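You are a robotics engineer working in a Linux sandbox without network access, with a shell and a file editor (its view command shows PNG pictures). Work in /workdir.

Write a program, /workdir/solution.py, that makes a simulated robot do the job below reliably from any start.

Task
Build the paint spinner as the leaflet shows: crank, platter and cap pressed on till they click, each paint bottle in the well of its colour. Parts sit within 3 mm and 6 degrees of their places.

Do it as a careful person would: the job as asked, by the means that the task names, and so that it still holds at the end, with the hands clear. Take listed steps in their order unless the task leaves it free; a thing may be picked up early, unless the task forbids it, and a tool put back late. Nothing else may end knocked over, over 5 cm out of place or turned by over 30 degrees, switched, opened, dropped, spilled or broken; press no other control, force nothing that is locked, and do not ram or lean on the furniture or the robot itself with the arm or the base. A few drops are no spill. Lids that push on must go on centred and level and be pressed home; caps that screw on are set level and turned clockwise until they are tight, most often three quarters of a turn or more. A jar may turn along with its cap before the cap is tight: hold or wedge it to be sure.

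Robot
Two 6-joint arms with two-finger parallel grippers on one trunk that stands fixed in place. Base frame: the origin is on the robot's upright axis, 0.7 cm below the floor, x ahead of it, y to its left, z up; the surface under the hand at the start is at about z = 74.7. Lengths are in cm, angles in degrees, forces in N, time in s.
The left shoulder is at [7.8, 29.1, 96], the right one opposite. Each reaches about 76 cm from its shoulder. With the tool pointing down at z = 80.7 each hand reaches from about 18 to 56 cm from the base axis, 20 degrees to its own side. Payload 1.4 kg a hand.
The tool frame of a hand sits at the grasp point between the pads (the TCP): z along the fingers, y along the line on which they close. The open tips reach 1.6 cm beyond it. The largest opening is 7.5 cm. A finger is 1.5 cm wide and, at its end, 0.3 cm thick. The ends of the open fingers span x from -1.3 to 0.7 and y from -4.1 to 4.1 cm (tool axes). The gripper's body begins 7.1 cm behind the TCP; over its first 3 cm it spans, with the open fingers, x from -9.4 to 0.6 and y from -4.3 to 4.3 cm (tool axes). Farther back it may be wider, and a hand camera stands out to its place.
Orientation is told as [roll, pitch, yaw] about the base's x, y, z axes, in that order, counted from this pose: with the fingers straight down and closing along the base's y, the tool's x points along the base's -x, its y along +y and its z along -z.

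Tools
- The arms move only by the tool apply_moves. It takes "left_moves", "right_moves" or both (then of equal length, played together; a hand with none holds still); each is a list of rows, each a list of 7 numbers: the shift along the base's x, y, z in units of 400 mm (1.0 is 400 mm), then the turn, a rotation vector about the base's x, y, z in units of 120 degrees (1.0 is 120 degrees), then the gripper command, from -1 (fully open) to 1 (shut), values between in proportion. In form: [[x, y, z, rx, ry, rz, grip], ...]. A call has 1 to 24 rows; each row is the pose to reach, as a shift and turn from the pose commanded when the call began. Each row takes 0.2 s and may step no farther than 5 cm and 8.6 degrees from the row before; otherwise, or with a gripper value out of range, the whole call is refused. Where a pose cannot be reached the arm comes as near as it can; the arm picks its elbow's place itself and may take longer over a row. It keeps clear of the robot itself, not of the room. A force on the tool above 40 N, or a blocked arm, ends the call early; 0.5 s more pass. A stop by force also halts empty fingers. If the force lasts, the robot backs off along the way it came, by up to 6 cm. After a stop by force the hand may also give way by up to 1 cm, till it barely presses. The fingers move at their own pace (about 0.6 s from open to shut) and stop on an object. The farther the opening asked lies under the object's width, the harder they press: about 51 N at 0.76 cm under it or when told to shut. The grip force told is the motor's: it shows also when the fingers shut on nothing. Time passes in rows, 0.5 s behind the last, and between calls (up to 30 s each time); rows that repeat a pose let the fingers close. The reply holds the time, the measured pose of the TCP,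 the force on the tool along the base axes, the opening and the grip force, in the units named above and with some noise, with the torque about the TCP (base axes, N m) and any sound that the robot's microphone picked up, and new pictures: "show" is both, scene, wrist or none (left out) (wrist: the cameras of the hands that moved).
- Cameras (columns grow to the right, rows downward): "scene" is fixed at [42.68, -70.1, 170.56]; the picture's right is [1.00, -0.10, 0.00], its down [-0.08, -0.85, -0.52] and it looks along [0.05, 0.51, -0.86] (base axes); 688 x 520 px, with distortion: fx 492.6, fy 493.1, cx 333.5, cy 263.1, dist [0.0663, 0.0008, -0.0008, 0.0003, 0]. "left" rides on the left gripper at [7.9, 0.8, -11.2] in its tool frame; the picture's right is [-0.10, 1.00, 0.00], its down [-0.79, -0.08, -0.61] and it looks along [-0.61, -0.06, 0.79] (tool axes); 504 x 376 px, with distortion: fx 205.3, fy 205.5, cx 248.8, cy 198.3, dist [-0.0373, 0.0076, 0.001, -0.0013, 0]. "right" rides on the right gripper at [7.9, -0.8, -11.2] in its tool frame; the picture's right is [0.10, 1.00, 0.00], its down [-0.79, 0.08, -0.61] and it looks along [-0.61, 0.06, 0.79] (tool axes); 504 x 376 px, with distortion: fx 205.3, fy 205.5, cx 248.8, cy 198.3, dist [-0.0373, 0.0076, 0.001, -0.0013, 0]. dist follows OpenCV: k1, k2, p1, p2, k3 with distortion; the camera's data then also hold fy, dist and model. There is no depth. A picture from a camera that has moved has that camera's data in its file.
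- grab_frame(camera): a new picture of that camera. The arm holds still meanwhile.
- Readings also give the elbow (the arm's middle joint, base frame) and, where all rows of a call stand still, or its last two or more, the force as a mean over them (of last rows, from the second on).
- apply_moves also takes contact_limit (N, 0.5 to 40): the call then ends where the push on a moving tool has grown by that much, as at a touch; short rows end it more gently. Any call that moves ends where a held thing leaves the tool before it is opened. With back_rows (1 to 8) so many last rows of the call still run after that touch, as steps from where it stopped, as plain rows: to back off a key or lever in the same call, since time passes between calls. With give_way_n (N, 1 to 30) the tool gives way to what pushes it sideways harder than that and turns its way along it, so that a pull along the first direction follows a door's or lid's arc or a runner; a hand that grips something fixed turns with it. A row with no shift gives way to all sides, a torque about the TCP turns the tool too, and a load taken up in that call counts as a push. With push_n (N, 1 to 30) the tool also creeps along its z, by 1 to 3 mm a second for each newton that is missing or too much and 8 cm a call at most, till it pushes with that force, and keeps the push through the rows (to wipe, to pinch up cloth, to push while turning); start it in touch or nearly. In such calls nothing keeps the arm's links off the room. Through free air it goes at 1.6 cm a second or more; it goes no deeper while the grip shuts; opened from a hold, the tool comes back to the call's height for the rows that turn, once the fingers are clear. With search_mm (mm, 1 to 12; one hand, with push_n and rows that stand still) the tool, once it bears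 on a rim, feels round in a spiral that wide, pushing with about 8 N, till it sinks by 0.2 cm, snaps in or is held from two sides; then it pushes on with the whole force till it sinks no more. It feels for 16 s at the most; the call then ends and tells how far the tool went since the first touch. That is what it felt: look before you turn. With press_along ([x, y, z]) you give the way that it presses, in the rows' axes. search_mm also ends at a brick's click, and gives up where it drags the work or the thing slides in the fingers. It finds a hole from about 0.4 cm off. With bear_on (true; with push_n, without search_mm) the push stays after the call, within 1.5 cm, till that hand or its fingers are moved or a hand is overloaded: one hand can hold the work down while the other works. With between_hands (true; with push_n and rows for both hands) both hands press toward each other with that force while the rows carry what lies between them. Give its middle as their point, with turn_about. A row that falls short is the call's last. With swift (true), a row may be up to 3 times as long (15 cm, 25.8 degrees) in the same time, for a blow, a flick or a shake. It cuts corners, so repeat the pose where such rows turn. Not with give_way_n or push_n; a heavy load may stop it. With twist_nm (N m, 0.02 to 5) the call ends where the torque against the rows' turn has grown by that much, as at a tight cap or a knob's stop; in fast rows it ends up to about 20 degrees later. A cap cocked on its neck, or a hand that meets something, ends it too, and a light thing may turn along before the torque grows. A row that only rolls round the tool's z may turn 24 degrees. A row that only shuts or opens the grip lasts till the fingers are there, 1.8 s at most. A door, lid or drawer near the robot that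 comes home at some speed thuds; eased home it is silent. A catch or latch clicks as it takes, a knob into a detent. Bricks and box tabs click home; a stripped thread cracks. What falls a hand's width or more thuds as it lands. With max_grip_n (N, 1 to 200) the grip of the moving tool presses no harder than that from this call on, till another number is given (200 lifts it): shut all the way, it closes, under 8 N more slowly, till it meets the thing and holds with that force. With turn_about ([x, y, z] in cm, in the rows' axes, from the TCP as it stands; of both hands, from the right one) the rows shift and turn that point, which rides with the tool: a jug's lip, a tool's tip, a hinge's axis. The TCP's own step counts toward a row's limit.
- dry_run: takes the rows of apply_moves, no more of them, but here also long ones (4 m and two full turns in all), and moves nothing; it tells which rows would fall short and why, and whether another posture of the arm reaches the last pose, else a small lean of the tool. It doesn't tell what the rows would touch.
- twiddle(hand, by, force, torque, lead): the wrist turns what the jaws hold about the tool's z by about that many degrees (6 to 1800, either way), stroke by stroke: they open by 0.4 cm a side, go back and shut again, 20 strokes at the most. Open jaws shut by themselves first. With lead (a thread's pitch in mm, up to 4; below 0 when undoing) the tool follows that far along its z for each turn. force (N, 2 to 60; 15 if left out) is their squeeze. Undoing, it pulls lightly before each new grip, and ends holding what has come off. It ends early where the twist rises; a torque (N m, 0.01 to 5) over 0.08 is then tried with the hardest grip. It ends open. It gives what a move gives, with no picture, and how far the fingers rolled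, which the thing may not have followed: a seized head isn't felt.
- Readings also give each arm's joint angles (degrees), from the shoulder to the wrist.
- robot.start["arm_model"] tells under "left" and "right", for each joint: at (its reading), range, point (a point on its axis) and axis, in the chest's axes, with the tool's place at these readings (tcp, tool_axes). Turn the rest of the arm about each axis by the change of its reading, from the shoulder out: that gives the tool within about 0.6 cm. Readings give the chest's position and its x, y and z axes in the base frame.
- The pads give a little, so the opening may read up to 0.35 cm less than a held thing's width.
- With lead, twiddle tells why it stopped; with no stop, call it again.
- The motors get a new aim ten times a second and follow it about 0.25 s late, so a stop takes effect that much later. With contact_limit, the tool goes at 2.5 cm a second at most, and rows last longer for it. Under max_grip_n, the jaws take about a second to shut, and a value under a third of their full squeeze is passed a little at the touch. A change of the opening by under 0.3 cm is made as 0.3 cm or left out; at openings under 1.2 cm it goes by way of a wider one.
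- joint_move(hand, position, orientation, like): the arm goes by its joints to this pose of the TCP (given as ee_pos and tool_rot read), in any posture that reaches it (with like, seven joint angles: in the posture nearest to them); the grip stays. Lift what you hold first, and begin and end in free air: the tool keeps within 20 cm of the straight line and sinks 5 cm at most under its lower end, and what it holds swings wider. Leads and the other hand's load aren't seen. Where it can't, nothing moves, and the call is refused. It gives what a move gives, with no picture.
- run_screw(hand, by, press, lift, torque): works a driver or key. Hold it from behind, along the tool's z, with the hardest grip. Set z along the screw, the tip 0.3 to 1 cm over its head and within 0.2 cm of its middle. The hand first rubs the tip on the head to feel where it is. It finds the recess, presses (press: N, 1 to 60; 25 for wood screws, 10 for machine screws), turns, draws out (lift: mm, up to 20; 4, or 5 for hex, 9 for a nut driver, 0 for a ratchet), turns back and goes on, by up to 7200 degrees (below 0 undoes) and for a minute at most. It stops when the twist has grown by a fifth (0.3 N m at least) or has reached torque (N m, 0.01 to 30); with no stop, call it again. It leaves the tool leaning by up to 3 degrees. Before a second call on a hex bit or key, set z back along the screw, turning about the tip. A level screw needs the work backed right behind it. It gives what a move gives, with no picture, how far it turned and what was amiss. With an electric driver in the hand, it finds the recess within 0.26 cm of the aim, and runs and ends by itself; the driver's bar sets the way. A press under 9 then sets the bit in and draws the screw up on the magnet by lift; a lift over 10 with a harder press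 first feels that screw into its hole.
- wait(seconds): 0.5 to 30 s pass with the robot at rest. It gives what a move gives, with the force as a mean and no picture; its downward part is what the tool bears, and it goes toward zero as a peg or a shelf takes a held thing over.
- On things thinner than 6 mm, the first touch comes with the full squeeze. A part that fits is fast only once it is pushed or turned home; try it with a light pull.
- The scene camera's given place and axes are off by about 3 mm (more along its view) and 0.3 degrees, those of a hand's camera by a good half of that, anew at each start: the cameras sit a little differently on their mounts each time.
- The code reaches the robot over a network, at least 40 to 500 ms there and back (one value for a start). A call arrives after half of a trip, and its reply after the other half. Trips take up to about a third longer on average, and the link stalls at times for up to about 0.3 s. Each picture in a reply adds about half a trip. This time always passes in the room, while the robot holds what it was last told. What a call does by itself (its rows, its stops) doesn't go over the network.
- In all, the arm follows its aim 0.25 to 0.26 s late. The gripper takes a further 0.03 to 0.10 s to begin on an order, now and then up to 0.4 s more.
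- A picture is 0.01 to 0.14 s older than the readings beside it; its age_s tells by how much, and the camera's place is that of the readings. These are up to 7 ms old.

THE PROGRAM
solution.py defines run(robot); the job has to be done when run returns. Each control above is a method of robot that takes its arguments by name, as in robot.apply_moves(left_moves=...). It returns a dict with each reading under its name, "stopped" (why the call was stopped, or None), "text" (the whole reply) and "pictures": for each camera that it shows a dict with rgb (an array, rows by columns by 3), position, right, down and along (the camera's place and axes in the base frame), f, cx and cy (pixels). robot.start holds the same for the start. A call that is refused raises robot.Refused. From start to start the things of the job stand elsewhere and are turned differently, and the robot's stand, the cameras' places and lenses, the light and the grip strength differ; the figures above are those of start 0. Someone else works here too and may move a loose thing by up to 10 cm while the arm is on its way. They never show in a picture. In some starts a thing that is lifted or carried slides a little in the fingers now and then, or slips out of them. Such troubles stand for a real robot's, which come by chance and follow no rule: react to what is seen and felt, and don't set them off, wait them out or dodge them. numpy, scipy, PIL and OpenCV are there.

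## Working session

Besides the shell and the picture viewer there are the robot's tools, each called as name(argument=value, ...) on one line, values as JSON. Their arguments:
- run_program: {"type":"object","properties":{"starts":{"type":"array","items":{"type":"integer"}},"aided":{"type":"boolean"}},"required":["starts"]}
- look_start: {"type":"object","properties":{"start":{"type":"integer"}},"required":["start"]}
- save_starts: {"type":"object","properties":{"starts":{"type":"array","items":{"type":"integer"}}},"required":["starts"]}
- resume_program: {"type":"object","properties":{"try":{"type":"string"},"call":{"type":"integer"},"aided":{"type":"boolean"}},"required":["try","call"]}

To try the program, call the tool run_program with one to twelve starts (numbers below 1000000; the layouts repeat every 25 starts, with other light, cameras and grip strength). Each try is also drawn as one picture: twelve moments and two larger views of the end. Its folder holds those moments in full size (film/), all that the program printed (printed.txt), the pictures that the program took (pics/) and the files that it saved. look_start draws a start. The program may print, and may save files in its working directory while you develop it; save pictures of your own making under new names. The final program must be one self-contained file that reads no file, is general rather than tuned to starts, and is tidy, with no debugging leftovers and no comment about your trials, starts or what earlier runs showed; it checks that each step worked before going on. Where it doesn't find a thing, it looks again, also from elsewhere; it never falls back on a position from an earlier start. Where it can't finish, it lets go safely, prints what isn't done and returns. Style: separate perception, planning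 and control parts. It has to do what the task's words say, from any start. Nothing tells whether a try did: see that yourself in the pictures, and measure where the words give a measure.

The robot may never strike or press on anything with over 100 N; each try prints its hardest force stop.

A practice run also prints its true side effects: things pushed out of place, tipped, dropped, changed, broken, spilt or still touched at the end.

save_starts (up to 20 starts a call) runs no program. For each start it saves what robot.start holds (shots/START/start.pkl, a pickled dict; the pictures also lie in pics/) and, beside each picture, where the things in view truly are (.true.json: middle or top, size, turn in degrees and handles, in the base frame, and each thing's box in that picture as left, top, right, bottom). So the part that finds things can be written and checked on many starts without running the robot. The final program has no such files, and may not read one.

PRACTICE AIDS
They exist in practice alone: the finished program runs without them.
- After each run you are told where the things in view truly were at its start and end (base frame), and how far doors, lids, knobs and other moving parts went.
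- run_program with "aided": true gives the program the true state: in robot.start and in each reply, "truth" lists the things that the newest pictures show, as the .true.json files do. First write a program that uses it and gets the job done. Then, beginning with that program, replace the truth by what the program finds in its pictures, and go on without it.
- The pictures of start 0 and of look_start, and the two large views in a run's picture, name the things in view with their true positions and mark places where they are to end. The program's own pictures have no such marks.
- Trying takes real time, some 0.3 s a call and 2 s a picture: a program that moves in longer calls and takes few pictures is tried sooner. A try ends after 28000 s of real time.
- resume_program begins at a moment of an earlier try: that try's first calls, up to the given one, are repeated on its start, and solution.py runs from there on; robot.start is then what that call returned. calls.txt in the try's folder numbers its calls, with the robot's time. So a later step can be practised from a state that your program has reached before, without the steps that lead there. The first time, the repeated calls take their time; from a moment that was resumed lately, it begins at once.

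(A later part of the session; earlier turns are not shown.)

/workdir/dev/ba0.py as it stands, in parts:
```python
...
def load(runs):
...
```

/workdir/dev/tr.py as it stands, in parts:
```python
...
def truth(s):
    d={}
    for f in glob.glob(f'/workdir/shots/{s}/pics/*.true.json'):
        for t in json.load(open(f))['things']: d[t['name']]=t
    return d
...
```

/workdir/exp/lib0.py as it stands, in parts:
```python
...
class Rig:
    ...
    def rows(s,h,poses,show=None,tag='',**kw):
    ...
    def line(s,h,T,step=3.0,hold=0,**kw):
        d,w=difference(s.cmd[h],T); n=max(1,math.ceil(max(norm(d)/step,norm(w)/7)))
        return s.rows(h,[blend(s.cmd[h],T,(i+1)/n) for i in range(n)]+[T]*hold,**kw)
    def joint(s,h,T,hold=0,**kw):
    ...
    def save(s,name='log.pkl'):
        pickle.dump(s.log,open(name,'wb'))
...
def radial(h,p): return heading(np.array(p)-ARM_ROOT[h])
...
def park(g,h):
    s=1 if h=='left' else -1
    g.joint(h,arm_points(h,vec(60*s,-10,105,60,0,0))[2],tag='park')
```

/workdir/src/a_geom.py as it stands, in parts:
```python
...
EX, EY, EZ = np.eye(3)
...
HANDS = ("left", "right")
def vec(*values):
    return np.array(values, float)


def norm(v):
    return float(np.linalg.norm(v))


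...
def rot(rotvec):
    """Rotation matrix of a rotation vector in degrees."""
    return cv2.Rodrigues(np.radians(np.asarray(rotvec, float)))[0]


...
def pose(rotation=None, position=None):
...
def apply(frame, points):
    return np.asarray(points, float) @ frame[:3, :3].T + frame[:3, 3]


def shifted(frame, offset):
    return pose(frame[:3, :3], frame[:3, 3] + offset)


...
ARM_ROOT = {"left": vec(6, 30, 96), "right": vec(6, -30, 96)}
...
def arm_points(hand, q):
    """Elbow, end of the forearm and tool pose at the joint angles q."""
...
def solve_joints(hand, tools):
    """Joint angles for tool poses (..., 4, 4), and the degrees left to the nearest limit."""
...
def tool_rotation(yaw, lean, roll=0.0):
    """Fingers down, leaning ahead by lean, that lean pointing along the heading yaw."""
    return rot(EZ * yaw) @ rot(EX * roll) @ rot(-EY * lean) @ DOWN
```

```bash
cd /workdir && cat dev/models.py exp/lib0.py mk.sh dev/show.py dev/tr.py dev/kin.py
```

```text
# parametric models for fitting
D0={
'spinner base':dict(h=1.8,bt=.1,bb=.1,cr=1.3,hx=14.,hy=9.,ay=2.5,xr=-6.,xy=-1.45,xb=5.5,zr=6.1,zy=4.4,zb=6.1,pr=.3,px0=-10.,px1=11.6,phx=.8,phy=2.,pz=4.9,gz=5.6,gr=.3,w0=1.,w1=6.,w2=11.,wy=-6.2,wo=1.93,wi=1.63,wz=3.4,sr=.65,sz=.1),
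'red gear':dict(t=1.,r0=1.12,w0=.25,w1=.2,r2=1.8,w2=.08,hr=.8,hz=5.3,tr=.6,tz=6.6),
'yellow gear':dict(t=1.,r0=2.62,w0=.28,w1=.2,r2=3.27,w2=.08,hr=.8,hz=2.7),
'blue gear':dict(t=1.,r0=3.52,w0=.28,w1=.2,r2=4.18,w2=.08,hr=.8,hz=4.5,tr=.6,tz=5.8),
'gear bridge':dict(t=.6,hx=12.2,hy=2.5,x0=-10.8,x1=-6.8,x2=4.8,x3=10.8,rs=.45,rb=.95,rc=1.4,rc2=1.2,zc=1.5,zt=1.8),
'splash guard':dict(r0=6.9,r1=6.95,h=4.6,w=.3,f=.3,rh=1.5),
'round card':dict(r=5.,t=.15,rh=.9),
'black platter':dict(r=5.2,z0=1.5,z1=1.8,hr=1.,pr=.6,h=3.6),
'purple cap':dict(r0=1.4,r1=1.22,z1=2.3,r2=.9,h=2.7),
'orange crank':dict(hr=1.05,hz=1.9,az0=1.4,az1=1.9,aw=.7,L=3.,kr0=.68,kr=.75,kz=4.,kr2=.45,h=4.6),
'fingers':dict(t0=2.7,t1=2.5,t2=1.6,t3=.75,t4=.5,t5=.28,x0=-9.4,x1=-8.4,x2=-5.3,x3=-3.1,x4=-1.8,x5=-.6,e0=.6,i0=0.),
'bottle':dict(r=1.5,rb=1.35,l0=1.5,l1=3.9,s0=5.2,s1=5.8,rn=.9,rc=.9,c1=6.8,n0=.42,n1=.15,h=8.4),
}
class A:
    def __init__(s,d): s.__dict__.update(d)
def build(name,d):
    d=A(d)
    if name=='spinner base':
        S=[('wood',np.array([ring(oblong(d.hx-i,d.hy-i,corner=d.cr-i)*k,z) for k,i,z in ((0,0,0),(1,d.bb,0),(1,0,d.bb),(1,0,d.h-d.bt),(1,d.bt,d.h),(0,0,d.h))]))]
        for x,z in ((d.xr,d.zr),(d.xy,d.zy),(d.xb,d.zb)):
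            S+=[('steel',rod(d.pr,d.h,z,(x,d.ay),.08,12)),('brass',rod(d.sr,d.h,d.h+d.sz,(x,d.ay),0,12))]
        for x in (d.px0,d.px1):
            S+=[('wood',prism(oblong(d.phx,d.phy,(x,d.ay)),d.h,d.pz)),('steel',rod(d.gr,d.pz,d.gz,(x,d.ay),.1,12))]
        for c,x in zip(('red','yellow','blue'),(d.w0,d.w1,d.w2)):
            S.append((c,lathe([(d.wi,d.h),(d.wo,d.h),(d.wo,d.wz),(d.wi,d.wz)],(x,d.wy),32)))
        return Shape(*S)
    if name.endswith(' gear'):
        c=name.split()[0]; n={'red':10,'yellow':20,'blue':26}[c]
        S=[(c,prism(toothed(n,[(d.r0,d.w0),(n*.15,d.w1),(d.r2,d.w2)]),0,d.t)),(c,rod(d.hr,d.t,d.hz))]
        if c!='yellow': S.append((c,rod(d.tr,d.hz,d.tz,bevel=.1)))
        return Shape(*S)
    if name=='gear bridge':
        cuts=(-d.hx,-9,0,8,d.hx)
        return Shape(*[('green',holed_plate(cuts[k],cuts[k+1],d.hy,d.t,x,r)) for k,(x,r) in enumerate(((d.x0,d.rs),(d.x1,d.rb),(d.x2,d.rb),(d.x3,d.rs)))],
            ('green',lathe([(d.rb,d.t),(d.rc,d.t),(d.rc,d.zc),(d.rc2,d.zt),(d.rb,d.zt)],(d.x1,0))))
    if name=='splash guard': return Shape(('white',lathe([(d.rh,0),(d.r0,0),(d.r1,d.h),(d.r1-d.w,d.h),(d.r0-d.w,d.f),(d.rh,d.f)],count=48)))
    if name=='round card': return Shape(('white',lathe([(d.rh,0),(d.r,0),(d.r,d.t),(d.rh,d.t)],count=48)))
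    if name=='black platter': return Shape(('black',rod(d.hr,0,d.z0)),('black',rod(d.r,d.z0,d.z1,count=48)),('black',rod(d.pr,d.z1,d.h,bevel=.1)))
    if name=='purple cap': return Shape(('purple',lathe([(0,0),(d.r0,0),(d.r1,d.z1),(d.r2,d.h),(0,d.h)])))
    if name=='orange crank': return Shape(('orange',rod(d.hr,0,d.hz)),('orange',prism(oblong(d.L/2+d.aw,d.aw,(d.L/2,0),d.aw-.01),d.az0,d.az1)),('orange',lathe([(0,d.az1),(d.kr0,d.az1),(d.kr,d.kz),(d.kr2,d.h),(0,d.h)],(d.L,0))))
    if name.endswith('bottle'):
        c=name.split()[0]
        return Shape((c,lathe([(0,0),(d.rb,0),(d.r,.15),(d.r,d.l0),(0,d.l0)])),('white',rod(d.r,d.l0,d.l1)),(c,lathe([(0,d.l1),(d.r,d.l1),(d.r,d.s0),(d.rn,d.s1),(0,d.s1)])),
            ('white',lathe([(0,d.s1),(d.rc,d.s1),(d.rc,d.c1),(d.n0,d.c1),(d.n1,d.h),(0,d.h)])))
    if name=='fingers':
        out=[]
        for side in (1,-1):
            R=[]
            for k,z in enumerate((-6.2,-5,-3,-1,.3,1.6)):
                t=getattr(d,'t%d'%k); x0=getattr(d,'x%d'%k); e=.6+(d.e0-.6)*(1.6-z)/7.8; i=d.i0*(1.6-z)/7.8
                R.append(ring(oblong((e-x0)/2,(t-i)/2,((e+x0)/2,side*(GAP[0]+t+i)/2)),z))
            out.append(('black',np.array([R[0]*0+R[0].mean(0)]+R+[R[-1]*0+R[-1].mean(0)])))
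        return Shape(*out)
    if name=='gear board': return Shape(('wood',prism(oblong(13,14),0,.8)))
    if name=='bowl board': return Shape(('wood',prism(oblong(13.5,14),0,.8)))
def key(name): return 'bottle' if name.endswith('bottle') else name
def true_pose(t):
    R=rot(EZ*t['yaw']); return pose(R,[t['centre'][0],t['centre'][1],t['foot_top_z'][0]])
def finger(side,gap):
    rings=[]
    for z,x0,t in ((-7,-9.4,2.7),(-5.5,-9.4,2.7),(-4,-6.5,2.1),(-1,-3.1,.75),(1.6,-.6,.28)):
        rings.append(ring(oblong((.6-x0)/2,t/2,((.6+x0)/2,side*(gap+t)/2)),z))
    return np.array([rings[0]*0+rings[0].mean(0)]+rings+[rings[-1]*0+rings[-1].mean(0)])
def hand_shape(gap): return Shape(('black',finger(1,gap)),('black',finger(-1,gap)),('black',prism(oblong(5,3.9,(-4.4,0)),-14,-6.1)))
GAP=[7.5]
import pickle, time
CAM_IN_TOOL={'left':vec(7.9,0.8,-11.2),'right':vec(7.9,-0.8,-11.2)}
class Rig:
    verbose=False
    def __init__(s,robot):
        s.robot=robot; s.r=robot.start; s.log=[]
        s.cmd={h:s.meas(h) for h in HANDS}; s.grip={h:-1.0 for h in HANDS}
    def meas(s,h):
        return pose(Rotation.from_euler('xyz',s.r[h+'_tool_rot'],degrees=True).as_matrix()@DOWN,s.r[h+'_ee_pos'])
    def rows(s,h,poses,show=None,tag='',**kw):
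        for i in range(0,len(poses),24):
            ch=poses[i:i+24]; rows=[]
            for T in ch:
                d,w=difference(s.cmd[h],T); rows.append([float(x) for x in (*(d/40),*(w/120),s.grip[h])])
            a={h+'_moves':rows}; a.update(kw)
            if show and i+24>=len(poses): a['show']=show
            s.r=s.robot.apply_moves(**a); s.cmd[h]=ch[-1]
            s.log.append(dict(s.r,tag=tag,hand=h,cmd=s.cmd[h].copy()))
            if s.r['stopped']:
                print('STOP',tag,s.r['stopped']); s.cmd[h]=s.meas(h); break
        d,w=difference(poses[-1],s.meas(h))
        if s.verbose: print(tag,h,'t',s.r['time'],'err',d.round(2),w.round(1),'F',s.r[h+'_ft_force'],'gap',s.r[h+'_finger_gap'],s.r[h+'_grasp_force'])
        return s.r
    def line(s,h,T,step=3.0,hold=0,**kw):
        d,w=difference(s.cmd[h],T); n=max(1,math.ceil(max(norm(d)/step,norm(w)/7)))
        return s.rows(h,[blend(s.cmd[h],T,(i+1)/n) for i in range(n)]+[T]*hold,**kw)
    def joint(s,h,T,hold=0,**kw):
        q0,_=solve_joints(h,s.cmd[h]); q1,m=solve_joints(h,T)
        if m<0: print('unreachable',kw.get('tag'),q1,m); return
        n=1
        while True:
            P=[s.cmd[h]]+[arm_points(h,q0+(q1-q0)*(i+1)/n)[2] for i in range(n)]
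            D=[difference(a,b) for a,b in zip(P,P[1:])]
            if all(norm(d)<4 and norm(w)<8 for d,w in D): break
            n+=1
        return s.rows(h,P[1:]+[T]*hold,**kw)
    def set_gap(s,h,gap,n=4,**kw):
        s.grip[h]=float(np.clip(1-2*gap/7.5,-1,1)); return s.rows(h,[s.cmd[h]]*n,**kw)
    def grab(s,c,tag=''):
        r=s.robot.grab_frame(camera=c); s.log.append(dict(r,tag=tag,hand=c)); return r
    def save(s,name='log.pkl'):
        pickle.dump(s.log,open(name,'wb'))
def view_pose(h,target,yaw,lean,dist,off=20):
    """tool pose whose camera sees target at dist, off degrees above the optical axis in the picture"""
    R=tool_rotation(yaw,lean); a=math.radians(37.6-off)
    return pose(R,np.array(target)-R@(CAM_IN_TOOL[h]+dist*vec(-math.sin(a),0,math.cos(a))))
def radial(h,p): return heading(np.array(p)-ARM_ROOT[h])
def hand_pts(h):
    P=[]
    for z in np.linspace(-7,1.6,6):
        for y in (-4.2,4.2):
            for x in np.linspace(0.7,-1.3-(1.6-z)*0.85,3): P.append((x,y*(1+(1.6-z)*0.07),z))
    for z in (-7,-10,-14):
        for x in (-9.4,-4.4,0.6):
            for y in (-4.3,0,4.3): P.append((x,y,z))
    for z in (-18,-22,-26):
        for x in (-9,-1): 
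            for y in (-3.5,3.5): P.append((x,y,z))
    c=CAM_IN_TOOL[h]
    for d in [(0,0,0),(3,0,0),(0,0,-3),(3,0,-3),(-3,0,-2),(1,1.5,-1),(1,-1.5,-1)]: P.append(c+d)
    return np.array(P,float)
def clear(h,T,things):
    p=apply(T,hand_pts(h)); z0=things['spinner base']['foot_top_z'][0]; m=p[:,2].min()-z0
    for t in things.values():
        s=np.array(t['size'],float)
        if t['tilt']>20: s[:2]=s.max()
        s[2]=t['foot_top_z'][1]-t['foot_top_z'][0]
        l=np.abs((p-t['centre'])@rot(EZ*t['yaw']))-s/2
        m=min(m,np.linalg.norm(np.maximum(l,0),axis=1).min())
    return m
def visit(g,h,V,tag,things,zup=91):
    up=V.copy(); up[2,3]=max(V[2,3],zup)
    u=g.cmd[h].copy(); u[2,3]=max(u[2,3],zup)
    if u[2,3]>g.cmd[h][2,3]: g.line(h,u,tag='up')
    g.joint(h,up,tag='to')
    g.line(h,V,hold=2,show='wrist',tag=tag)
def sample_view(rng,h,p,things,dist,lean=(-20,60),dyaw=100,off=(8,32),zup=91):
    for k in range(4000):
        V=view_pose(h,p,radial(h,p)+rng.uniform(-dyaw,dyaw),rng.uniform(*lean),rng.uniform(*dist)+k/300,rng.uniform(*off))
        up=V.copy(); up[2,3]=max(V[2,3],zup)
        if V[0,3]>things['spinner base']['centre'][0]+14 and abs(V[1,3]-5)<35: continue
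        if solve_joints(h,V)[1]<4 or solve_joints(h,up)[1]<3: continue
        if min(clear(h,blend(V,up,a),things) for a in (0,.3,.6,1))>2.0: return V
def park(g,h):
    s=1 if h=='left' else -1
    g.joint(h,arm_points(h,vec(60*s,-10,105,60,0,0))[2],tag='park')
#!/bin/bash
cat src/a_geom.py exp/lib0.py "$@" > solution.py
import pickle,sys,cv2,numpy as np,glob
def pics(run):
    L=pickle.load(open(glob.glob(f'/workdir/runs/{run}*/**/log.pkl',recursive=True)[0],'rb')); out=[]
    for r in L:
        for c,p in (r.get('pictures') or {}).items(): out.append((r,c,p))
    return out
def tile(ims,cols):
    while len(ims)%cols: ims.append(np.zeros_like(ims[0]))
    return np.vstack([np.hstack(ims[i:i+cols]) for i in range(0,len(ims),cols)])
if __name__=='__main__':
    P=pics(sys.argv[1]); idx=eval(sys.argv[2]) if len(sys.argv)>2 and sys.argv[2]!='all' else range(len(P))
    sc=float(sys.argv[3]) if len(sys.argv)>3 else 1; cols=int(sys.argv[4]) if len(sys.argv)>4 else 4
    crop=eval(sys.argv[5]) if len(sys.argv)>5 else (0,0,504,376)
    ims=[]
    for k,i in enumerate(idx):
        r,c,p=P[i]; im=p['rgb'][:,:,::-1]
        if c=='scene': im=cv2.resize(im,(504,376))
        cr=crop[k] if isinstance(crop,list) else crop
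        im=cv2.resize(im[cr[1]:cr[1]+cr[3],cr[0]:cr[0]+cr[2]],None,fx=sc,fy=sc,interpolation=cv2.INTER_CUBIC)
        if c!="scene": im=np.ascontiguousarray(im[::-1,::-1])
        if len(sys.argv)>6: im=(255*(im/255.)**float(sys.argv[6])).astype(np.uint8)
        cv2.putText(im,f"{i} {c[0]} {r['tag']}",(3,16),0,0.55,(0,0,255),2); ims.append(im)
    cv2.imwrite('/workdir/view/v.png',tile(ims,cols))
import json,glob,pickle,numpy as np
def truth(s):
    d={}
    for f in glob.glob(f'/workdir/shots/{s}/pics/*.true.json'):
        for t in json.load(open(f))['things']: d[t['name']]=t
    return d
if __name__=='__main__':
    T=[truth(s) for s in range(25)]
    names=sorted({n for t in T for n in t})
    for n in names:
        print(n)
        for s,t in enumerate(T):
            if n in t:
                q=t[n]; print('  ',s,q['centre'],q['size'],q['yaw'],q['tilt'],q['foot_top_z'],{k:v for k,v in q.items() if k not in('name','centre','size','yaw','tilt','foot_top_z','box')} or '')
exec(open('/workdir/dev/ba0.py').read())
rec=pickle.load(open('/workdir/view/kin.pkl','rb'))
def jac(h,q):
    T=arm_points(h,q)[2]; return np.array([np.concatenate(difference(T,arm_points(h,q+np.eye(6)[k]*.01)[2]))*100 for k in range(6)]).T
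def skew(v): return np.cross(np.eye(3),v)
for run in ['005_start8','005_start19','005_start14']:
  for h in HANDS:
    R_=[r for r in rec if (r['run'],r['hand'])==(run,h)]; Bf=R_[-1]['B']; R_=[r for r in R_ if np.allclose(r['B'],Bf)]
    Y=np.array([np.concatenate(difference(r['tool'],r['cam']@inv(r['told'])@r['tool'])) for r in R_])
    print(run,h,len(R_),'mean',Y.mean(0),'sd',Y.std(0))
    for model in ('tool','joint','both'):
        A_=[]
        for r in R_:
            T=r['tool']; q=solve_joints(h,T)[0]; cols=[np.r_[np.cross(EZ,T[:3,3]-Bf[:3,3])*np.pi/180,EZ][:,None]]
            if model!='joint': cols.append(np.kron(np.eye(2),T[:3,:3]))
            else: cols.append(np.kron(np.eye(2),T[:3,:3])[:,:3])
            if model!='tool': cols.append(jac(h,q))
            cols.append(np.eye(6)[:,:3])
            A_.append(np.hstack(cols))
        A_=np.array(A_); W=1/vec(.1,.1,.1,.3,.3,.3); Aw=(A_*W[:,None]).reshape(-1,A_.shape[2]); pr=np.ones(A_.shape[2])*.1; pr[-3:]=10; pr[0]=10
        x=np.linalg.solve(Aw.T@Aw+np.diag(pr),Aw.T@(Y*W).ravel()); print('   ',model,'res',(Y-A_@x).std(0),'x',x)
```

```bash
cd /workdir && cat dev/ba0.py dev/ba1.py dev/hv.py exp/e2.py; python3 -c "
import json,glob
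d=json.load(open(glob.glob('shots/0/pics/*scene*.true.json')[0]))
print(d.keys())
for t in d['things']: print(t)
"; ls shots/0 shots/0/pics runs/005_start8 | head -40
```

```text
import os; os.environ['OPENBLAS_NUM_THREADS']='1'
import sys,time; sys.path.insert(0,'/workdir/dev')
from show import *
for f in ('src/a_geom','src/b0_colour','src/b_shape','src/d_vision','dev/models'): exec(open(f'/workdir/{f}.py').read())
np.set_printoptions(precision=2,suppress=True,linewidth=200)
def tool_of(r,h): return pose(Rotation.from_euler('xyz',r[h+'_tool_rot'],degrees=True).as_matrix()@DOWN,r[h+'_ee_pos'])
def load(runs):
    out=[]
    for run in runs:
        tints={h:[] for h in HANDS}
        for i,(r,c,p) in enumerate(pics(run)):
            if c=='scene' or r['tag']=='hand': continue
            P=Picture(p,tints[c]); P.tool=tool_of(r,c); P.blinds=[Posed(hand_shape(r[c+'_finger_gap']),inv(P.told)@P.tool)]; P.hand=c; P.r=r; P.run=run; P.i=i
            P.truth={t['name']:t for t in r.get('truth',[])}; out.append(P)
    return out
def draw(view,shape,place,k=2,box=None):
    P=view.picture; im=cv2.resize(P.rgb[:,:,::-1].astype(np.uint8),None,fx=k,fy=k,interpolation=cv2.INTER_CUBIC)
    pts,n,c=view.outline(shape,place); px=P.project(apply(view.into@place,pts))
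    if len(pts):
        off,cl=view.find_edges(px,n,c,3)
        for q,o,w in zip(px,off,cl):
            cv2.circle(im,tuple(int(v*16) for v in ((q+.5)*k-.5)),14,(0,255,0) if w>.3 and abs(o)<.7 else (255,0,255) if w>.3 else (255,255,255),-1,cv2.LINE_AA,4)
    if box and len(pts):
        lo=px.min(0);hi=px.max(0); s=(max(hi-lo)+16)*k; m=((lo+hi)/2+.5)*k; z=box/s
        im=cv2.warpAffine(im,np.float32([[-z,0,box/2+z*m[0]],[0,-z,box/2+z*m[1]]]),(box,box),flags=cv2.INTER_AREA)
    elif box: im=cv2.resize(im,(box,box))
    return im
def adjust(name,D,items,fixed=(),iters=6,sig=0.3,reach0=5):
    """items: list of [view, place]; joint fit of poses and dims"""
    keys=[k for k in D if k not in fixed]; D=dict(D); D00=dict(D)
    for it in range(iters):
        S=build(name,D); dS=[(build(name,dict(D,**{k:D[k]+1e-3})).points-S.points)/1e-3 for k in keys]
        H=np.eye(len(keys))/sig**2; g=-np.array([D[k]-D00[k] for k in keys])/sig**2; keep=[]; res=[]
        reach=reach0 if it<2 else 3 if it<4 else 2
        for item in items:
            if len(item)>2 and item[2]!=GAP[0]:
                GAP[0]=item[2]; S=build(name,D); dS=[(build(name,dict(D,**{k:D[k]+1e-3})).points-S.points)/1e-3 for k in keys]
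            v,pl=item[:2]; pts,n,c=v.outline(S,pl)
            if len(pts)<20: continue
            e,sh=v.trace; F=v.into@pl; X=apply(F,pts); off,cl=v.find_edges(v.picture.project(X),n,c,reach)
            sl=n*v.picture.focal/X[:,2:]; sl=np.c_[sl,-(sl*X[:,:2]).sum(1)/X[:,2]]@F[:3,:3]
            Jp=np.c_[sl,np.radians(np.cross(pts,sl))]; Jd=np.stack([((d[e[:,0]]*(1-sh)+d[e[:,1]]*sh)*sl).sum(1) for d in dS],1)
            w=cl/(1+(off/(reach*(.5 if it<4 else .25)))**2/2)**2/.5**2
            A_=Jp.T@(Jp*w[:,None])+np.diag([1,1,1]+[.1 if len(item)<3 else 1e6]*3); B=Jp.T@(Jd*w[:,None]); a=Jp.T@(w*off); Ai=np.linalg.inv(A_)
            H+=Jd.T@(Jd*w[:,None])-B.T@Ai@B; g+=Jd.T@(w*off)-B.T@Ai@a; keep.append((item,Ai,B,a)); res.append(off[cl>.3])
        d=np.linalg.solve(H,g)
        for k,x in zip(keys,d): D[k]+=x
        for item,Ai,B,a in keep: item[1]=item[1]@nudge(Ai@(a-B@d))
    sd=np.sqrt(np.diag(np.linalg.inv(H)))
    print(name,len(keep),'mad %.2f'%np.median(abs(np.concatenate(res))),' '.join(f'{k}={D[k]:.3f}'+(f'({s:.2f})' if s>.015 else '') for k,s in zip(keys,sd)))
    return D
exec(open('/workdir/dev/ba0.py').read())
PS=[P for P in load(['005_start8','005_start19','005_start14']) if P.r['tag']=='spinner base' and 'spinner base' in P.truth]
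name='spinner base'; D=D0[name]
for rnd in range(2):
    S=build(name,D); items=[]; corr={}; sup=[]; t0=time.time()
    for P in PS:
        E=corr.get((P.run,P.hand),np.eye(4)); cam=P.tool@E@inv(P.tool)@P.told; v=View(P,cam); B=true_pose(P.truth[name])
        f=fit_outline([v],S,B,P.tool,vec(1,1,1,4,4,4),(25,15,8,5,3,2)); sup.append(f.support)
        if f.support>(.4,.6)[rnd] and f.count>100: items.append([v,f.place]); corr[(P.run,P.hand)]=inv(P.tool)@B@inv(f.place)@P.tool@E
    print(np.percentile(sup,[0,10,50,90]),len(items),len(PS),(time.time()-t0)/len(PS))
    D=adjust(name,D,items,fixed=('w0','w2'),iters=8,reach0=7)
pickle.dump(D,open('/workdir/view/Dbase.pkl','wb'))
S=build(name,D); cv2.imwrite('/workdir/view/v.png',tile([draw(*items[i][:1],S,items[i][1])[:520] for i in (2,8,25,70)],2))
# lens check
for run in ['005_start8','005_start19','005_start14']:
  for h in HANDS:
    H=np.zeros((5,5)); g=np.zeros(5)
    for v,pl in items:
        P=v.picture
        if (P.run,P.hand)!=(run,h): continue
        pts,n,c=v.outline(S,pl); F=v.into@pl; X=apply(F,pts); px=P.project(X); off,cl=v.find_edges(px,n,c,2)
        sl=n*P.focal/X[:,2:]; sl=np.c_[sl,-(sl*X[:,:2]).sum(1)/X[:,2]]@F[:3,:3]; Jp=np.c_[sl,np.radians(np.cross(pts,sl))]; a=(px-P.centre)/P.focal
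        Jd=np.c_[(a*n).sum(1),n,(a*n).sum(1)*(a*a).sum(1),np.ones(len(n))]; w=cl/(1+(off/.6)**2/2)**2
        Ai=np.linalg.inv(Jp.T@(Jp*w[:,None])); B=Jp.T@(Jd*w[:,None]); H+=Jd.T@(Jd*w[:,None])-B.T@Ai@B; g+=Jd.T@(w*off)-B.T@Ai@Jp.T@(w*off)
    print(run,h,'df dcx dcy dk bias',np.linalg.solve(H,g))
rec=[]
for v,pl in items:
    P=v.picture; B=true_pose(P.truth[name]); cam=B@inv(pl)@v.camera
    L=pics(P.run) if 0 else None
    rec.append(dict(run=P.run,hand=P.hand,i=P.i,tool=P.tool,told=P.told,cam=cam,B=B,F=P.r[P.hand+'_mean force'],M=P.r[P.hand+'_moment'],cmd=P.r['cmd'],q=P.r[P.hand+'_joint angles']))
pickle.dump(rec,open('/workdir/view/kin.pkl','wb'))
from crop2 import aim
ims=[]
for x,z in ((D['xr'],D['zr']),(D['xy'],D['zy']),(D['xb'],D['zb']),(D['px0'],D['gz']),(D['px1'],D['gz'])):
    c=[]
    for v,pl in items:
        X=apply(v.into@pl,[x,D['ay'],z]); px=v.picture.project(X)
        if v.picture.within(px,15) and px[1]<165: c.append((norm(X)+.5*v.camera[2,3],px,v,pl))
    c.sort(key=lambda a:a[0])
    for _,px,v,pl in c[:2]:
        im=draw(v,S,pl,5); ims.append(cv2.getRectSubPix(im,(330,330),(px[0]*5,px[1]*5-70))[::-1,::-1])
cv2.imwrite('/workdir/view/v.png',tile(ims[::2]+ims[1::2],5))
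import sys; sys.path.insert(0,'/workdir/dev'); sys.path.insert(0,'/workdir/src')
from show import *
from a_geom import *
P=pics('007'); ims=[]
for i,axis,offs in ((0,0,-4.0),(5,1,0.0)):
    r,c,p=P[i]; rd=r['reading']; T=pose(Rotation.from_euler('xyz',rd['left_tool_rot'],degrees=True).as_matrix()@DOWN,rd['left_ee_pos'])
    z,x=np.meshgrid(np.arange(-27,4,1/32),np.arange(-14,12,1/32)); X=np.zeros(z.shape+(3,)); X[...,2]=z; X[...,axis]=x; X[...,1-axis]=offs
    W=(apply(T,X)-p['position'])@np.array([p['right'],p['down'],p['along']]).T; a=W[...,:2]/W[...,2:]; r2=(a**2).sum(-1,keepdims=True); a=a*(1+p['dist'][0]*r2+p['dist'][1]*r2**2)
    uv=(a*p['f']+[p['cx'],p['cy']]).astype(np.float32); im=cv2.remap(p['rgb'][:,:,::-1],uv,None,cv2.INTER_CUBIC); im=(255*(im/255.)**.5).astype(np.uint8)
    for k in range(-26,4,2): cv2.line(im,((k+27)*32,0),((k+27)*32,2000),(0,0,255) if k==0 else (255,120,0),1); cv2.putText(im,str(k),((k+27)*32,12),0,.45,(0,0,255))
    for k in range(-14,12,2): cv2.line(im,(0,(k+14)*32),(2000,(k+14)*32),(0,0,255) if k==0 else (255,120,0),1); cv2.putText(im,str(k),(0,(k+14)*32),0,.45,(0,0,255))
    ims.append(im)
cv2.imwrite('/workdir/view/v.png',np.hstack(ims))
def run(robot):
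    g=Rig(robot); rng=np.random.default_rng(1)
    T={t['name']:t for t in robot.start['truth']}
    park(g,'right'); park(g,'left')
    for t in g.grab('scene')['truth']: T[t['name']]=t
    b=np.array(T['spinner base']['centre'])
    for h,names in (('left',['round card','black platter','splash guard','purple cap']),('right',['red gear','yellow gear','blue gear','gear bridge','orange crank','yellow paint bottle'])):
        for i in range(20):
            V=sample_view(rng,h,b+[rng.uniform(-3,3),rng.uniform(-9,9),-0.5],T,(11,28),lean=(0,55))
            if V is not None: visit(g,h,V,'spinner base',T)
        for n in names:
            for i in range(4):
                p=np.array(T[n]['centre'])+([0,6*(i-1.5),0] if n=='gear bridge' else 0)
                V=sample_view(rng,h,p,T,(8,13) if max(T[n]['size'])<8 else (12,16),lean=(20,60) if i<2 else (-20,20))
                if V is not None: visit(g,h,V,n,T)
        g.line(h,shifted(g.cmd[h],[0,0,max(0,91-g.cmd[h][2,3])]))
        park(g,h)
    # hands look at each other
    g.joint('left',pose(tool_rotation(-10,20),[40,8,92]),tag='l')
    c=apply(g.cmd['left'],[-2,0,-5])
    for yaw,lean in ((80,100),(50,100),(110,90)):
        g.joint('right',view_pose('right',c,yaw,lean,26,22),hold=2,show='wrist',tag='hand')
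    g.set_gap('left',0); g.grab('right','hand')
    g.joint('left',pose(tool_rotation(-70,45),[40,4,92]),tag='l'); g.grab('right','hand')
    g.set_gap('left',7.5); g.grab('right','hand')
    g.save()
dict_keys(['time_s', 'things'])
{'name': 'spinner base', 'centre': [52.5, 5.3, 77.7], 'size': [28.0, 18.0, 6.1], 'yaw': -89.0, 'tilt': 0, 'foot_top_z': [74.7, 80.8], 'box': [306, 152, 393, 252]}
{'name': 'red gear', 'centre': [77.7, -26.5, 78.0], 'size': [3.6, 3.4, 6.6], 'yaw': -136.0, 'tilt': 0, 'foot_top_z': [74.7, 81.3], 'box': [471, 294, 490, 319]}
{'name': 'yellow gear', 'centre': [42.6, -51.5, 76.0], 'size': [6.5, 6.5, 2.7], 'yaw': 65.0, 'tilt': 0, 'foot_top_z': [74.7, 77.4], 'box': [307, 429, 343, 467]}
{'name': 'blue gear', 'centre': [74.0, -40.8, 77.6], 'size': [8.4, 8.3, 5.8], 'yaw': 41.0, 'tilt': 0, 'foot_top_z': [74.7, 80.5], 'box': [457, 355, 502, 399]}
{'name': 'gear bridge', 'centre': [48.7, -24.8, 77.6], 'size': [24.4, 5.0, 1.8], 'yaw': -84.0, 'tilt': 0, 'foot_top_z': [76.7, 78.5], 'box': [322, 258, 369, 366]}
{'name': 'splash guard', 'centre': [45.7, 44.9, 77.8], 'size': [13.9, 13.9, 4.6], 'yaw': -84.0, 'tilt': 0, 'foot_top_z': [75.5, 80.1], 'box': [283, 61, 334, 107]}
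{'name': 'round card', 'centre': [35.0, 31.0, 77.8], 'size': [10.0, 10.0, 0.2], 'yaw': -84.0, 'tilt': 0, 'foot_top_z': [77.7, 77.8], 'box': [252, 108, 291, 136]}
{'name': 'red paint bottle', 'centre': [42.3, -23.8, 79.7], 'size': [3.0, 3.0, 8.4], 'yaw': -173.0, 'tilt': 0, 'foot_top_z': [75.5, 83.9], 'box': [305, 291, 320, 317]}
{'name': 'yellow paint bottle', 'centre': [59.8, -27.0, 79.7], 'size': [3.0, 3.0, 8.4], 'yaw': 23.0, 'tilt': 0, 'foot_top_z': [75.5, 83.9], 'box': [389, 298, 407, 324]}
{'name': 'blue paint bottle', 'centre': [36.4, 4.9, 78.9], 'size': [3.0, 3.0, 8.4], 'yaw': 145.0, 'tilt': 0, 'foot_top_z': [74.7, 83.1], 'box': [274, 185, 288, 213]}
{'name': 'orange crank', 'centre': [34.3, -27.0, 76.0], 'size': [4.8, 2.2, 4.6], 'yaw': 83.0, 'tilt': 90, 'foot_top_z': [74.5, 77.6]}
{'name': 'black platter', 'centre': [50.8, 30.5, 77.3], 'size': [10.4, 10.4, 3.6], 'yaw': 77.0, 'tilt': 0, 'foot_top_z': [75.5, 79.1], 'box': [312, 109, 350, 137]}
{'name': 'purple cap', 'centre': [32.0, 15.5, 76.0], 'size': [2.8, 2.8, 2.7], 'yaw': 120.0, 'tilt': 0, 'foot_top_z': [74.7, 77.4], 'box': [257, 166, 268, 180]}
{'name': 'bowl board', 'centre': [40.2, 38.4, 76.7], 'size': [27.0, 28.0, 4.0], 'yaw': -84.0, 'tilt': 0, 'foot_top_z': [74.7, 78.7], 'box': [237, 76, 350, 153]}
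{'name': 'gear board', 'centre': [49.2, -24.8, 75.8], 'size': [26.0, 28.0, 2.2], 'yaw': -84.0, 'tilt': 0, 'foot_top_z': [74.7, 76.9], 'box': [273, 251, 427, 384]}
runs/005_start8:
calls.txt
film
film.png
log.pkl
pics
printed.txt
solution.py

shots/0:
pics
start.pkl

shots/0/pics:
000_left.json
000_left.png
000_left.true.json
000_right.json
000_right.png
000_right.true.json
000_scene.json
000_scene.png
000_scene.true.json
```

View /workdir/start0/pics/000_scene.png

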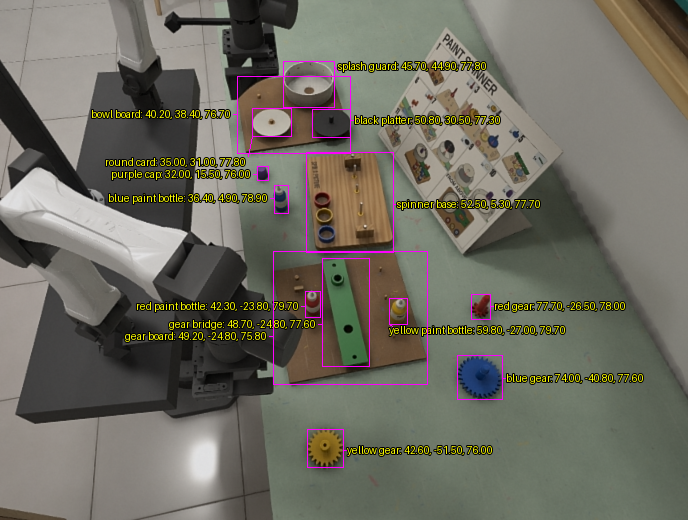

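```bash
cd /workdir && cat > exp/e4.py <<'E'
def run(robot):
    g=Rig(robot); rng=np.random.default_rng(1); h='left'
    T={t['name']:t for t in robot.start['truth']}
    park(g,'right')
    b=np.array(T['spinner base']['centre'])
    V=pose(tool_rotation(radial(h,b),15),b+[2.5,0,9])
    g.joint(h,V,hold=2,tag='to')
    print(robot.dry_run(left_moves=[[0,0,0,0,0,0,-1]]))
    print(robot.dry_run(left_moves=[[2,0,0,0,0,0,-1]])['text'])
    for i in range(5):
        g.r=robot.wait(seconds=1); g.log.append(dict(g.r,tag='wait',hand=h,cmd=g.cmd[h].copy()))
    for i in range(5): g.rows(h,[V],tag='still')
    q0=solve_joints(h,V)[0]
    for j in range(5):
        st=(.08,.1,.1,.3,.3)[j]
        for k in list(range(1,7))+list(range(5,-7,-1))+[0]:
            g.rows(h,[arm_points(h,q0+np.eye(6)[j]*st*k)[2]],tag='j%d'%j)
    for i in range(8):
        W=shifted(V,rng.uniform(-1,1,3)); g.line(h,W,tag='plain',show='wrist'); q=solve_joints(h,W)[0]
        g.rows(h,[arm_points(h,q+vec(.5,.6,.7,1.5,1.5,1.5)*(-1)**(k//(1+i%2))*(1-k/23))[2] for k in range(24)],tag='dither',show='wrist')
    g.save()
E
./mk.sh exp/e4.py
```

```text
(no output)
```

run_program(starts=[0], aided=true)

```text
start 0: the program crashed; ended at 12 s after 9 calls; force stops 0; side effects: none; picture: runs/008_start0/film.png
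truly, at the start (base frame, cm): spinner base middle [52.5, 5.3, 77.7], turned -89.0 degrees; red gear middle [77.7, -26.5, 78.0], turned -136.0 degrees; yellow gear middle [42.6, -51.5, 76.0], turned 65.0 degrees; blue gear middle [74.0, -40.8, 77.6], turned 41.0 degrees; gear bridge middle [48.7, -24.8, 77.6], turned -84.0 degrees; splash guard middle [45.7, 44.9, 77.8], turned -84.0 degrees; round card middle [35.0, 31.0, 77.8], turned -84.0 degrees; red paint bottle middle [42.3, -23.8, 79.7], turned -173.0 degrees; yellow paint bottle middle [59.8, -27.0, 79.7], turned 23.0 degrees; blue paint bottle middle [36.4, 4.9, 78.9], turned 145.0 degrees; orange crank middle [34.3, -27.0, 76.0], turned 83.0 degrees; black platter middle [50.8, 30.5, 77.3], turned 77.0 degrees; purple cap middle [32.0, 15.5, 76.0], turned 120.0 degrees; bowl board middle [40.2, 38.4, 76.7], turned -84.0 degrees; gear board middle [49.2, -24.8, 75.8], turned -84.0 degrees
truly, at the end (base frame, cm): spinner base middle [52.5, 5.3, 77.7], turned -89.0 degrees; red gear middle [77.7, -26.5, 78.0], turned -136.0 degrees; yellow gear middle [42.6, -51.5, 76.0], turned 65.0 degrees; blue gear middle [74.0, -40.8, 77.6], turned 41.0 degrees; gear bridge middle [48.7, -24.8, 77.6], turned -84.0 degrees; splash guard middle [45.7, 44.9, 77.8], turned -84.0 degrees; round card middle [35.0, 31.0, 77.8], turned -84.0 degrees; red paint bottle middle [42.3, -23.8, 79.7], turned -173.0 degrees; yellow paint bottle middle [59.8, -27.0, 79.7], turned 23.0 degrees; blue paint bottle middle [36.4, 4.9, 78.9], turned 145.0 degrees; orange crank middle [34.3, -27.0, 76.0], turned 83.0 degrees; black platter middle [50.8, 30.5, 77.3], turned 77.0 degrees; purple cap middle [32.0, 15.5, 76.0], turned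 120.0 degrees; bowl board middle [40.2, 38.4, 76.7], turned -84.0 degrees
.7], 'yaw': 65.0, 'tilt': 0, 'foot_top_z': [74.7, 77.4]}, {'name': 'blue gear', 'centre': [74.0, -40.8, 77.6], 'size': [8.4, 8.3, 5.8], 'yaw': 41.0, 'tilt': 0, 'foot_top_z': [74.7, 80.5]}, {'name': 'gear bridge', 'centre': [48.7, -24.8, 77.6], 'size': [24.4, 5.0, 1.8], 'yaw': -84.0, 'tilt': 0, 'foot_top_z': [76.7, 78.5]}, {'name': 'splash guard', 'centre': [45.7, 44.9, 77.8], 'size': [13.9, 13.9, 4.6], 'yaw': -84.0, 'tilt': 0, 'foot_top_z': [75.5, 80.1]}, {'name': 'round card', 'centre': [35.0, 31.0, 77.8], 'size': [10.0, 10.0, 0.2], 'yaw': -84.0, 'tilt': 0, 'foot_top_z': [77.7, 77.8]}, {'name': 'red paint bottle', 'centre': [42.3, -23.8, 79.7], 'size': [3.0, 3.0, 8.4], 'yaw': -173.0, 'tilt': 0, 'foot_top_z': [75.5, 83.9]}, {'name': 'yellow paint bottle', 'centre': [59.8, -27.0, 79.7], 'size': [3.0, 3.0, 8.4], 'yaw': 23.0, 'tilt': 0, 'foot_top_z': [75.5, 83.9]}, {'name': 'blue paint bottle', 'centre': [36.4, 4.9, 78.9], 'size': [3.0, 3.0, 8.4], 'yaw': 145.0, 'tilt': 0, 'foot_top_z': [74.7, 83.1]}, {'name': 'orange crank', 'centre': [34.3, -27.0, 76.0], 'size': [4.8, 2.2, 4.6], 'yaw': 83.0, 'tilt': 90, 'foot_top_z': [74.5, 77.6]}, {'name': 'black platter', 'centre': [50.8, 30.5, 77.3], 'size': [10.4, 10.4, 3.6], 'yaw': 77.0, 'tilt': 0, 'foot_top_z': [75.5, 79.1]}, {'name': 'purple cap', 'centre': [32.0, 15.5, 76.0], 'size': [2.8, 2.8, 2.7], 'yaw': 120.0, 'tilt': 0, 'foot_top_z': [74.7, 77.4]}, {'name': 'bowl board', 'centre': [40.2, 38.4, 76.7], 'size': [27.0, 28.0, 4.0], 'yaw': -84.0, 'tilt': 0, 'foot_top_z': [74.7, 78.7]}], 'pictures': {}}
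left hand would fall short: row 1 (row 1: joint 4 at its end (1 is at the shoulder); short by 78.6 cm and 0.0 degrees; no clear posture reaches the last pose from here)
Traceback (most recent call last):
  File "solution.py", line 242, in run
    for i in range(5): g.rows(h,[V],tag='still')
                       ~~~~~~^^^^^^^^^^^^^^^^^^^
  File "solution.py", line 161, in rows
    s.r=s.robot.apply_moves(**a); s.cmd[h]=ch[-1]
        ~~~~~~~~~~~~~~~~~~~^^^^^
Refused: row 1 steps farther than a row can; nothing moved
```

```bash
cd /workdir && head -c 600 runs/008_start0/printed.txt; echo; cat > /tmp/t.py <<'E'
exec(open('/workdir/src/a_geom.py').read())
for z in (76,80,85,90):
  for roll in (0,90):
    o=[]
    for lean in (-40,-30,-20,0,10,20,30,40,50,60,70,80):
        rs=np.arange(5,85,.5); R=tool_rotation(0,lean)@rot(EZ*roll)
        T=np.array([pose(R,ARM_ROOT['left']*[1,1,0]+[r,0,z]) for r in rs]); m=solve_joints('left',T)[1]; ok=rs[m>4]
        o.append(f"{lean}:{ok.min():.0f}-{ok.max():.0f}" if len(ok) else f'{lean}:-')
    print(z,roll,*o)
import sys; sys.path.insert(0,'/workdir/dev')
from tr import truth
for s in range(25):
    T=truth(s); b=T['spinner base']; B=pose(rot(EZ*b['yaw']),b['centre'])
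    d=lambda p,h: norm((np.array(p)-ARM_ROOT[h])[:2])
    print(s,'axles/well L',[round(d(apply(B,p),'left')) for p in ([-6,2.5,0],[5.5,2.5,0],[6,-6.2,0])],'R',[round(d(apply(B,p),'right')) for p in ([-6,2.5,0],[5.5,2.5,0],[6,-6.2,0])],' '.join(f"{n.split()[0][0]}{n.split()[-1][:2]}{min(d(t['centre'],h) for h in HANDS):.0f}" for n,t in T.items() if 'board' not in n and 'spinner' not in n))
E
python3 /tmp/t.py
```

```text
unreachable to [-26.75062564  73.52947545  13.76078511  77.71301774  -0.31724962
  -1.1840881 ] -11.468021178840493
{'stopped': None, 'text': 'every row is in reach', 'every row is in reach': '', 'truth': [{'name': 'spinner base', 'centre': [52.5, 5.3, 77.7], 'size': [28.0, 18.0, 6.1], 'yaw': -89.0, 'tilt': 0, 'foot_top_z': [74.7, 80.8]}, {'name': 'red gear', 'centre': [77.7, -26.5, 78.0], 'size': [3.6, 3.4, 6.6], 'yaw': -136.0, 'tilt': 0, 'foot_top_z': [74.7, 81.3]}, {'name': 'yellow gear', 'centre': [42.6, -51.5, 76.0], 'size': [6.5, 6.5, 2.7], 'yaw': 65.0, 'tilt': 0, 'foot_top_z': [74.7, 77
76 0 -40:5-29 -30:5-34 -20:5-40 0:8-48 10:12-53 20:16-57 30:20-62 40:24-66 50:28-69 60:33-72 70:43-74 80:52-75
76 90 -40:5-31 -30:5-37 -20:5-43 0:11-53 10:15-57 20:20-61 30:24-65 40:27-68 50:29-72 60:10-74 70:12-74 80:12-74
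80 0 -40:5-27 -30:5-32 -20:5-38 0:5-48 10:8-52 20:12-56 30:18-61 40:23-65 50:28-69 60:31-72 70:38-74 80:50-76
80 90 -40:5-28 -30:5-35 -20:5-42 0:8-52 10:12-56 20:18-61 30:22-65 40:27-68 50:30-72 60:10-74 70:12-75 80:12-76
85 0 -40:5-24 -30:5-30 -20:5-36 0:5-47 10:5-52 20:5-56 30:8-60 40:12-64 50:24-68 60:30-72 70:34-74 80:44-76
85 90 -40:5-24 -30:5-31 -20:5-38 0:5-51 10:5-56 20:5-60 30:5-64 40:6-68 50:8-72 60:32-74 70:12-76 80:12-76
90 0 -40:5-17 -30:5-24 -20:5-31 0:5-44 10:5-50 20:5-54 30:5-58 40:10-63 50:14-67 60:24-71 70:32-74 80:35-76
90 90 -40:5-14 -30:5-23 -20:5-32 0:5-48 10:5-54 20:6-58 30:8-63 40:10-67 50:11-70 60:10-74 70:12-76 80:12-76
0 axles/well L [52, 58, 51] R [64, 57, 50] rge72 yge42 bge69 gbr43 sgu42 rca29 rbo37 ybo54 bbo39 ocr28 bpl45 pca30
1 axles/well L [48, 55, 49] R [57, 51, 43] rge32 yge55 bge50 gbr40 sgu52 rca34 rbo36 ybo48 bbo34 ocr24 bpl61 pca26
2 axles/well L [56, 62, 55] R [61, 55, 47] rge25 yge64 bge59 gbr42 sgu56 rca42 rbo32 ybo42 bbo42 ocr32 bpl36 pca44
3 axles/well L [44, 50, 43] R [61, 54, 47] rge38 yge52 bge46 gbr37 sgu41 rca24 rbo34 ybo37 bbo59 ocr24 bpl37 pca54
4 axles/well L [55, 61, 55] R [57, 51, 43] rge24 yge57 bge59 gbr43 sgu54 rca37 rbo56 ybo50 bbo42 ocr51 bpl50 pca37
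5 axles/well L [53, 60, 55] R [54, 48, 40] rge32 yge59 bge58 gbr39 sgu58 rca38 rbo47 ybo44 bbo27 ocr56 bpl51 pca37
6 axles/well L [52, 58, 52] R [57, 51, 43] rge23 yge71 bge48 gbr38 sgu58 rca37 rbo30 ybo55 bbo59 ocr53 bpl50 pca38
7 axles/well L [46, 49, 41] R [65, 56, 50] rge62 yge31 bge38 gbr36 sgu57 rca34 rbo23 ybo45 bbo63 ocr46 bpl51 pca34
8 axles/well L [49, 54, 46] R [69, 62, 55] rge42 yge51 bge64 gbr42 sgu58 rca40 rbo36 ybo31 bbo36 ocr30 bpl53 pca48
9 axles/well L [48, 52, 44] R [70, 62, 56] rge70 yge53 bge58 gbr48 sgu54 rca39 rbo30 ybo43 bbo30 ocr40 bpl51 pca25
10 axles/well L [55, 61, 55] R [58, 53, 45] rge39 yge50 bge63 gbr41 sgu53 rca33 rbo24 ybo46 bbo27 ocr31 bpl46 pca33
11 axles/well L [53, 58, 51] R [65, 58, 50] rge53 yge53 bge40 gbr41 sgu63 rca41 rbo52 ybo33 bbo24 ocr25 bpl40 pca34
12 axles/well L [54, 62, 56] R [57, 53, 44] rge50 yge27 bge60 gbr39 sgu41 rca36 rbo30 ybo48 bbo38 ocr22 bpl48 pca23
13 axles/well L [53, 60, 55] R [55, 50, 42] rge70 yge52 bge49 gbr39 sgu48 rca39 rbo66 ybo60 bbo52 ocr31 bpl58 pca29
14 axles/well L [51, 57, 51] R [61, 55, 47] rge29 yge63 bge59 gbr44 sgu38 rca33 rbo36 ybo56 bbo37 ocr27 bpl46 pca39
15 axles/well L [47, 52, 45] R [60, 52, 45] rge28 yge26 bge55 gbr36 sgu58 rca35 rbo66 ybo45 bbo38 ocr31 bpl48 pca47
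16 axles/well L [43, 49, 43] R [59, 52, 45] rge29 yge53 bge64 gbr38 sgu48 rca29 rbo57 ybo34 bbo47 ocr27 bpl42 pca18
17 axles/well L [58, 62, 55] R [64, 56, 49] rge43 yge57 bge57 gbr41 sgu53 rca40 rbo34 ybo43 bbo25 ocr26 bpl53 pca41
18 axles/well L [46, 49, 41] R [69, 60, 54] rge64 yge54 bge57 gbr40 sgu58 rca36 rbo27 ybo31 bbo36 ocr25 bpl49 pca26
19 axles/well L [50, 55, 49] R [57, 50, 42] rge42 yge45 bge45 gbr36 sgu51 rca38 rbo29 ybo48 bbo20 ocr55 bpl51 pca59
20 axles/well L [54, 58, 50] R [71, 63, 56] rge43 yge63 bge36 gbr48 sgu65 rca41 rbo67 ybo32 bbo50 ocr42 bpl58 pca38
21 axles/well L [52, 58, 52] R [56, 49, 42] rge38 yge23 bge52 gbr37 sgu53 rca40 rbo35 ybo17 bbo32 ocr32 bpl58 pca29
22 axles/well L [51, 57, 50] R [61, 53, 46] rge40 yge58 bge29 gbr40 sgu50 rca36 rbo61 ybo57 bbo59 ocr30 bpl49 pca24
23 axles/well L [55, 59, 51] R [73, 66, 59] rge38 yge40 bge44 gbr48 sgu55 rca41 rbo40 ybo33 bbo68 ocr46 bpl53 pca33
24 axles/well L [54, 61, 55] R [55, 50, 42] rge22 yge68 bge58 gbr37 sgu55 rca36 rbo30 ybo27 bbo47 ocr38 bpl53 pca38
```

```bash
cd /workdir && sed -i 's/radial(h,b),15)/radial(h,b),28)/; /dry_run/d' exp/e4.py && ./mk.sh exp/e4.py
```

```text
(no output)
```

run_program(starts=[0], aided=true)

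```text
start 0: the program ran to its end; ended at 158 s after 123 calls; force stops 0; side effects: none; picture: runs/009_start0/film.png
truly, at the start (base frame, cm): spinner base middle [52.5, 5.3, 77.7], turned -89.0 degrees; red gear middle [77.7, -26.5, 78.0], turned -136.0 degrees; yellow gear middle [42.6, -51.5, 76.0], turned 65.0 degrees; blue gear middle [74.0, -40.8, 77.6], turned 41.0 degrees; gear bridge middle [48.7, -24.8, 77.6], turned -84.0 degrees; splash guard middle [45.7, 44.9, 77.8], turned -84.0 degrees; round card middle [35.0, 31.0, 77.8], turned -84.0 degrees; red paint bottle middle [42.3, -23.8, 79.7], turned -173.0 degrees; yellow paint bottle middle [59.8, -27.0, 79.7], turned 23.0 degrees; blue paint bottle middle [36.4, 4.9, 78.9], turned 145.0 degrees; orange crank middle [34.3, -27.0, 76.0], turned 83.0 degrees; black platter middle [50.8, 30.5, 77.3], turned 77.0 degrees; purple cap middle [32.0, 15.5, 76.0], turned 120.0 degrees; bowl board middle [40.2, 38.4, 76.7], turned -84.0 degrees; gear board middle [49.2, -24.8, 75.8], turned -84.0 degrees
truly, at the end (base frame, cm): spinner base middle [52.5, 5.3, 77.7], turned -89.0 degrees; red gear middle [77.7, -26.5, 78.0], turned -136.0 degrees; yellow gear middle [42.6, -51.5, 76.0], turned 65.0 degrees; blue gear middle [74.0, -40.8, 77.6], turned 41.0 degrees; gear bridge middle [48.7, -24.8, 77.6], turned -84.0 degrees; splash guard middle [45.7, 44.9, 77.8], turned -84.0 degrees; round card middle [35.0, 31.0, 77.8], turned -84.0 degrees; red paint bottle middle [42.3, -23.8, 79.7], turned -173.0 degrees; yellow paint bottle middle [59.8, -27.0, 79.7], turned 23.0 degrees; blue paint bottle middle [36.4, 4.9, 78.9], turned 145.0 degrees; orange crank middle [34.3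, -27.0, 76.0], turned 83.0 degrees; black platter middle [50.8, 30.5, 77.3], turned 77.0 degrees; purple cap middle [32.0, 15.5, 76.0], turned 120.0 degrees; spinner leaflet middle [79.1, 10.5, 87.9], turned -70.0 degrees; gear board middle [49.2, -24.8, 75.8], turned -84.0 degrees; bowl board middle [40.2, 38.4, 76.7], turned -84.0 degrees
```

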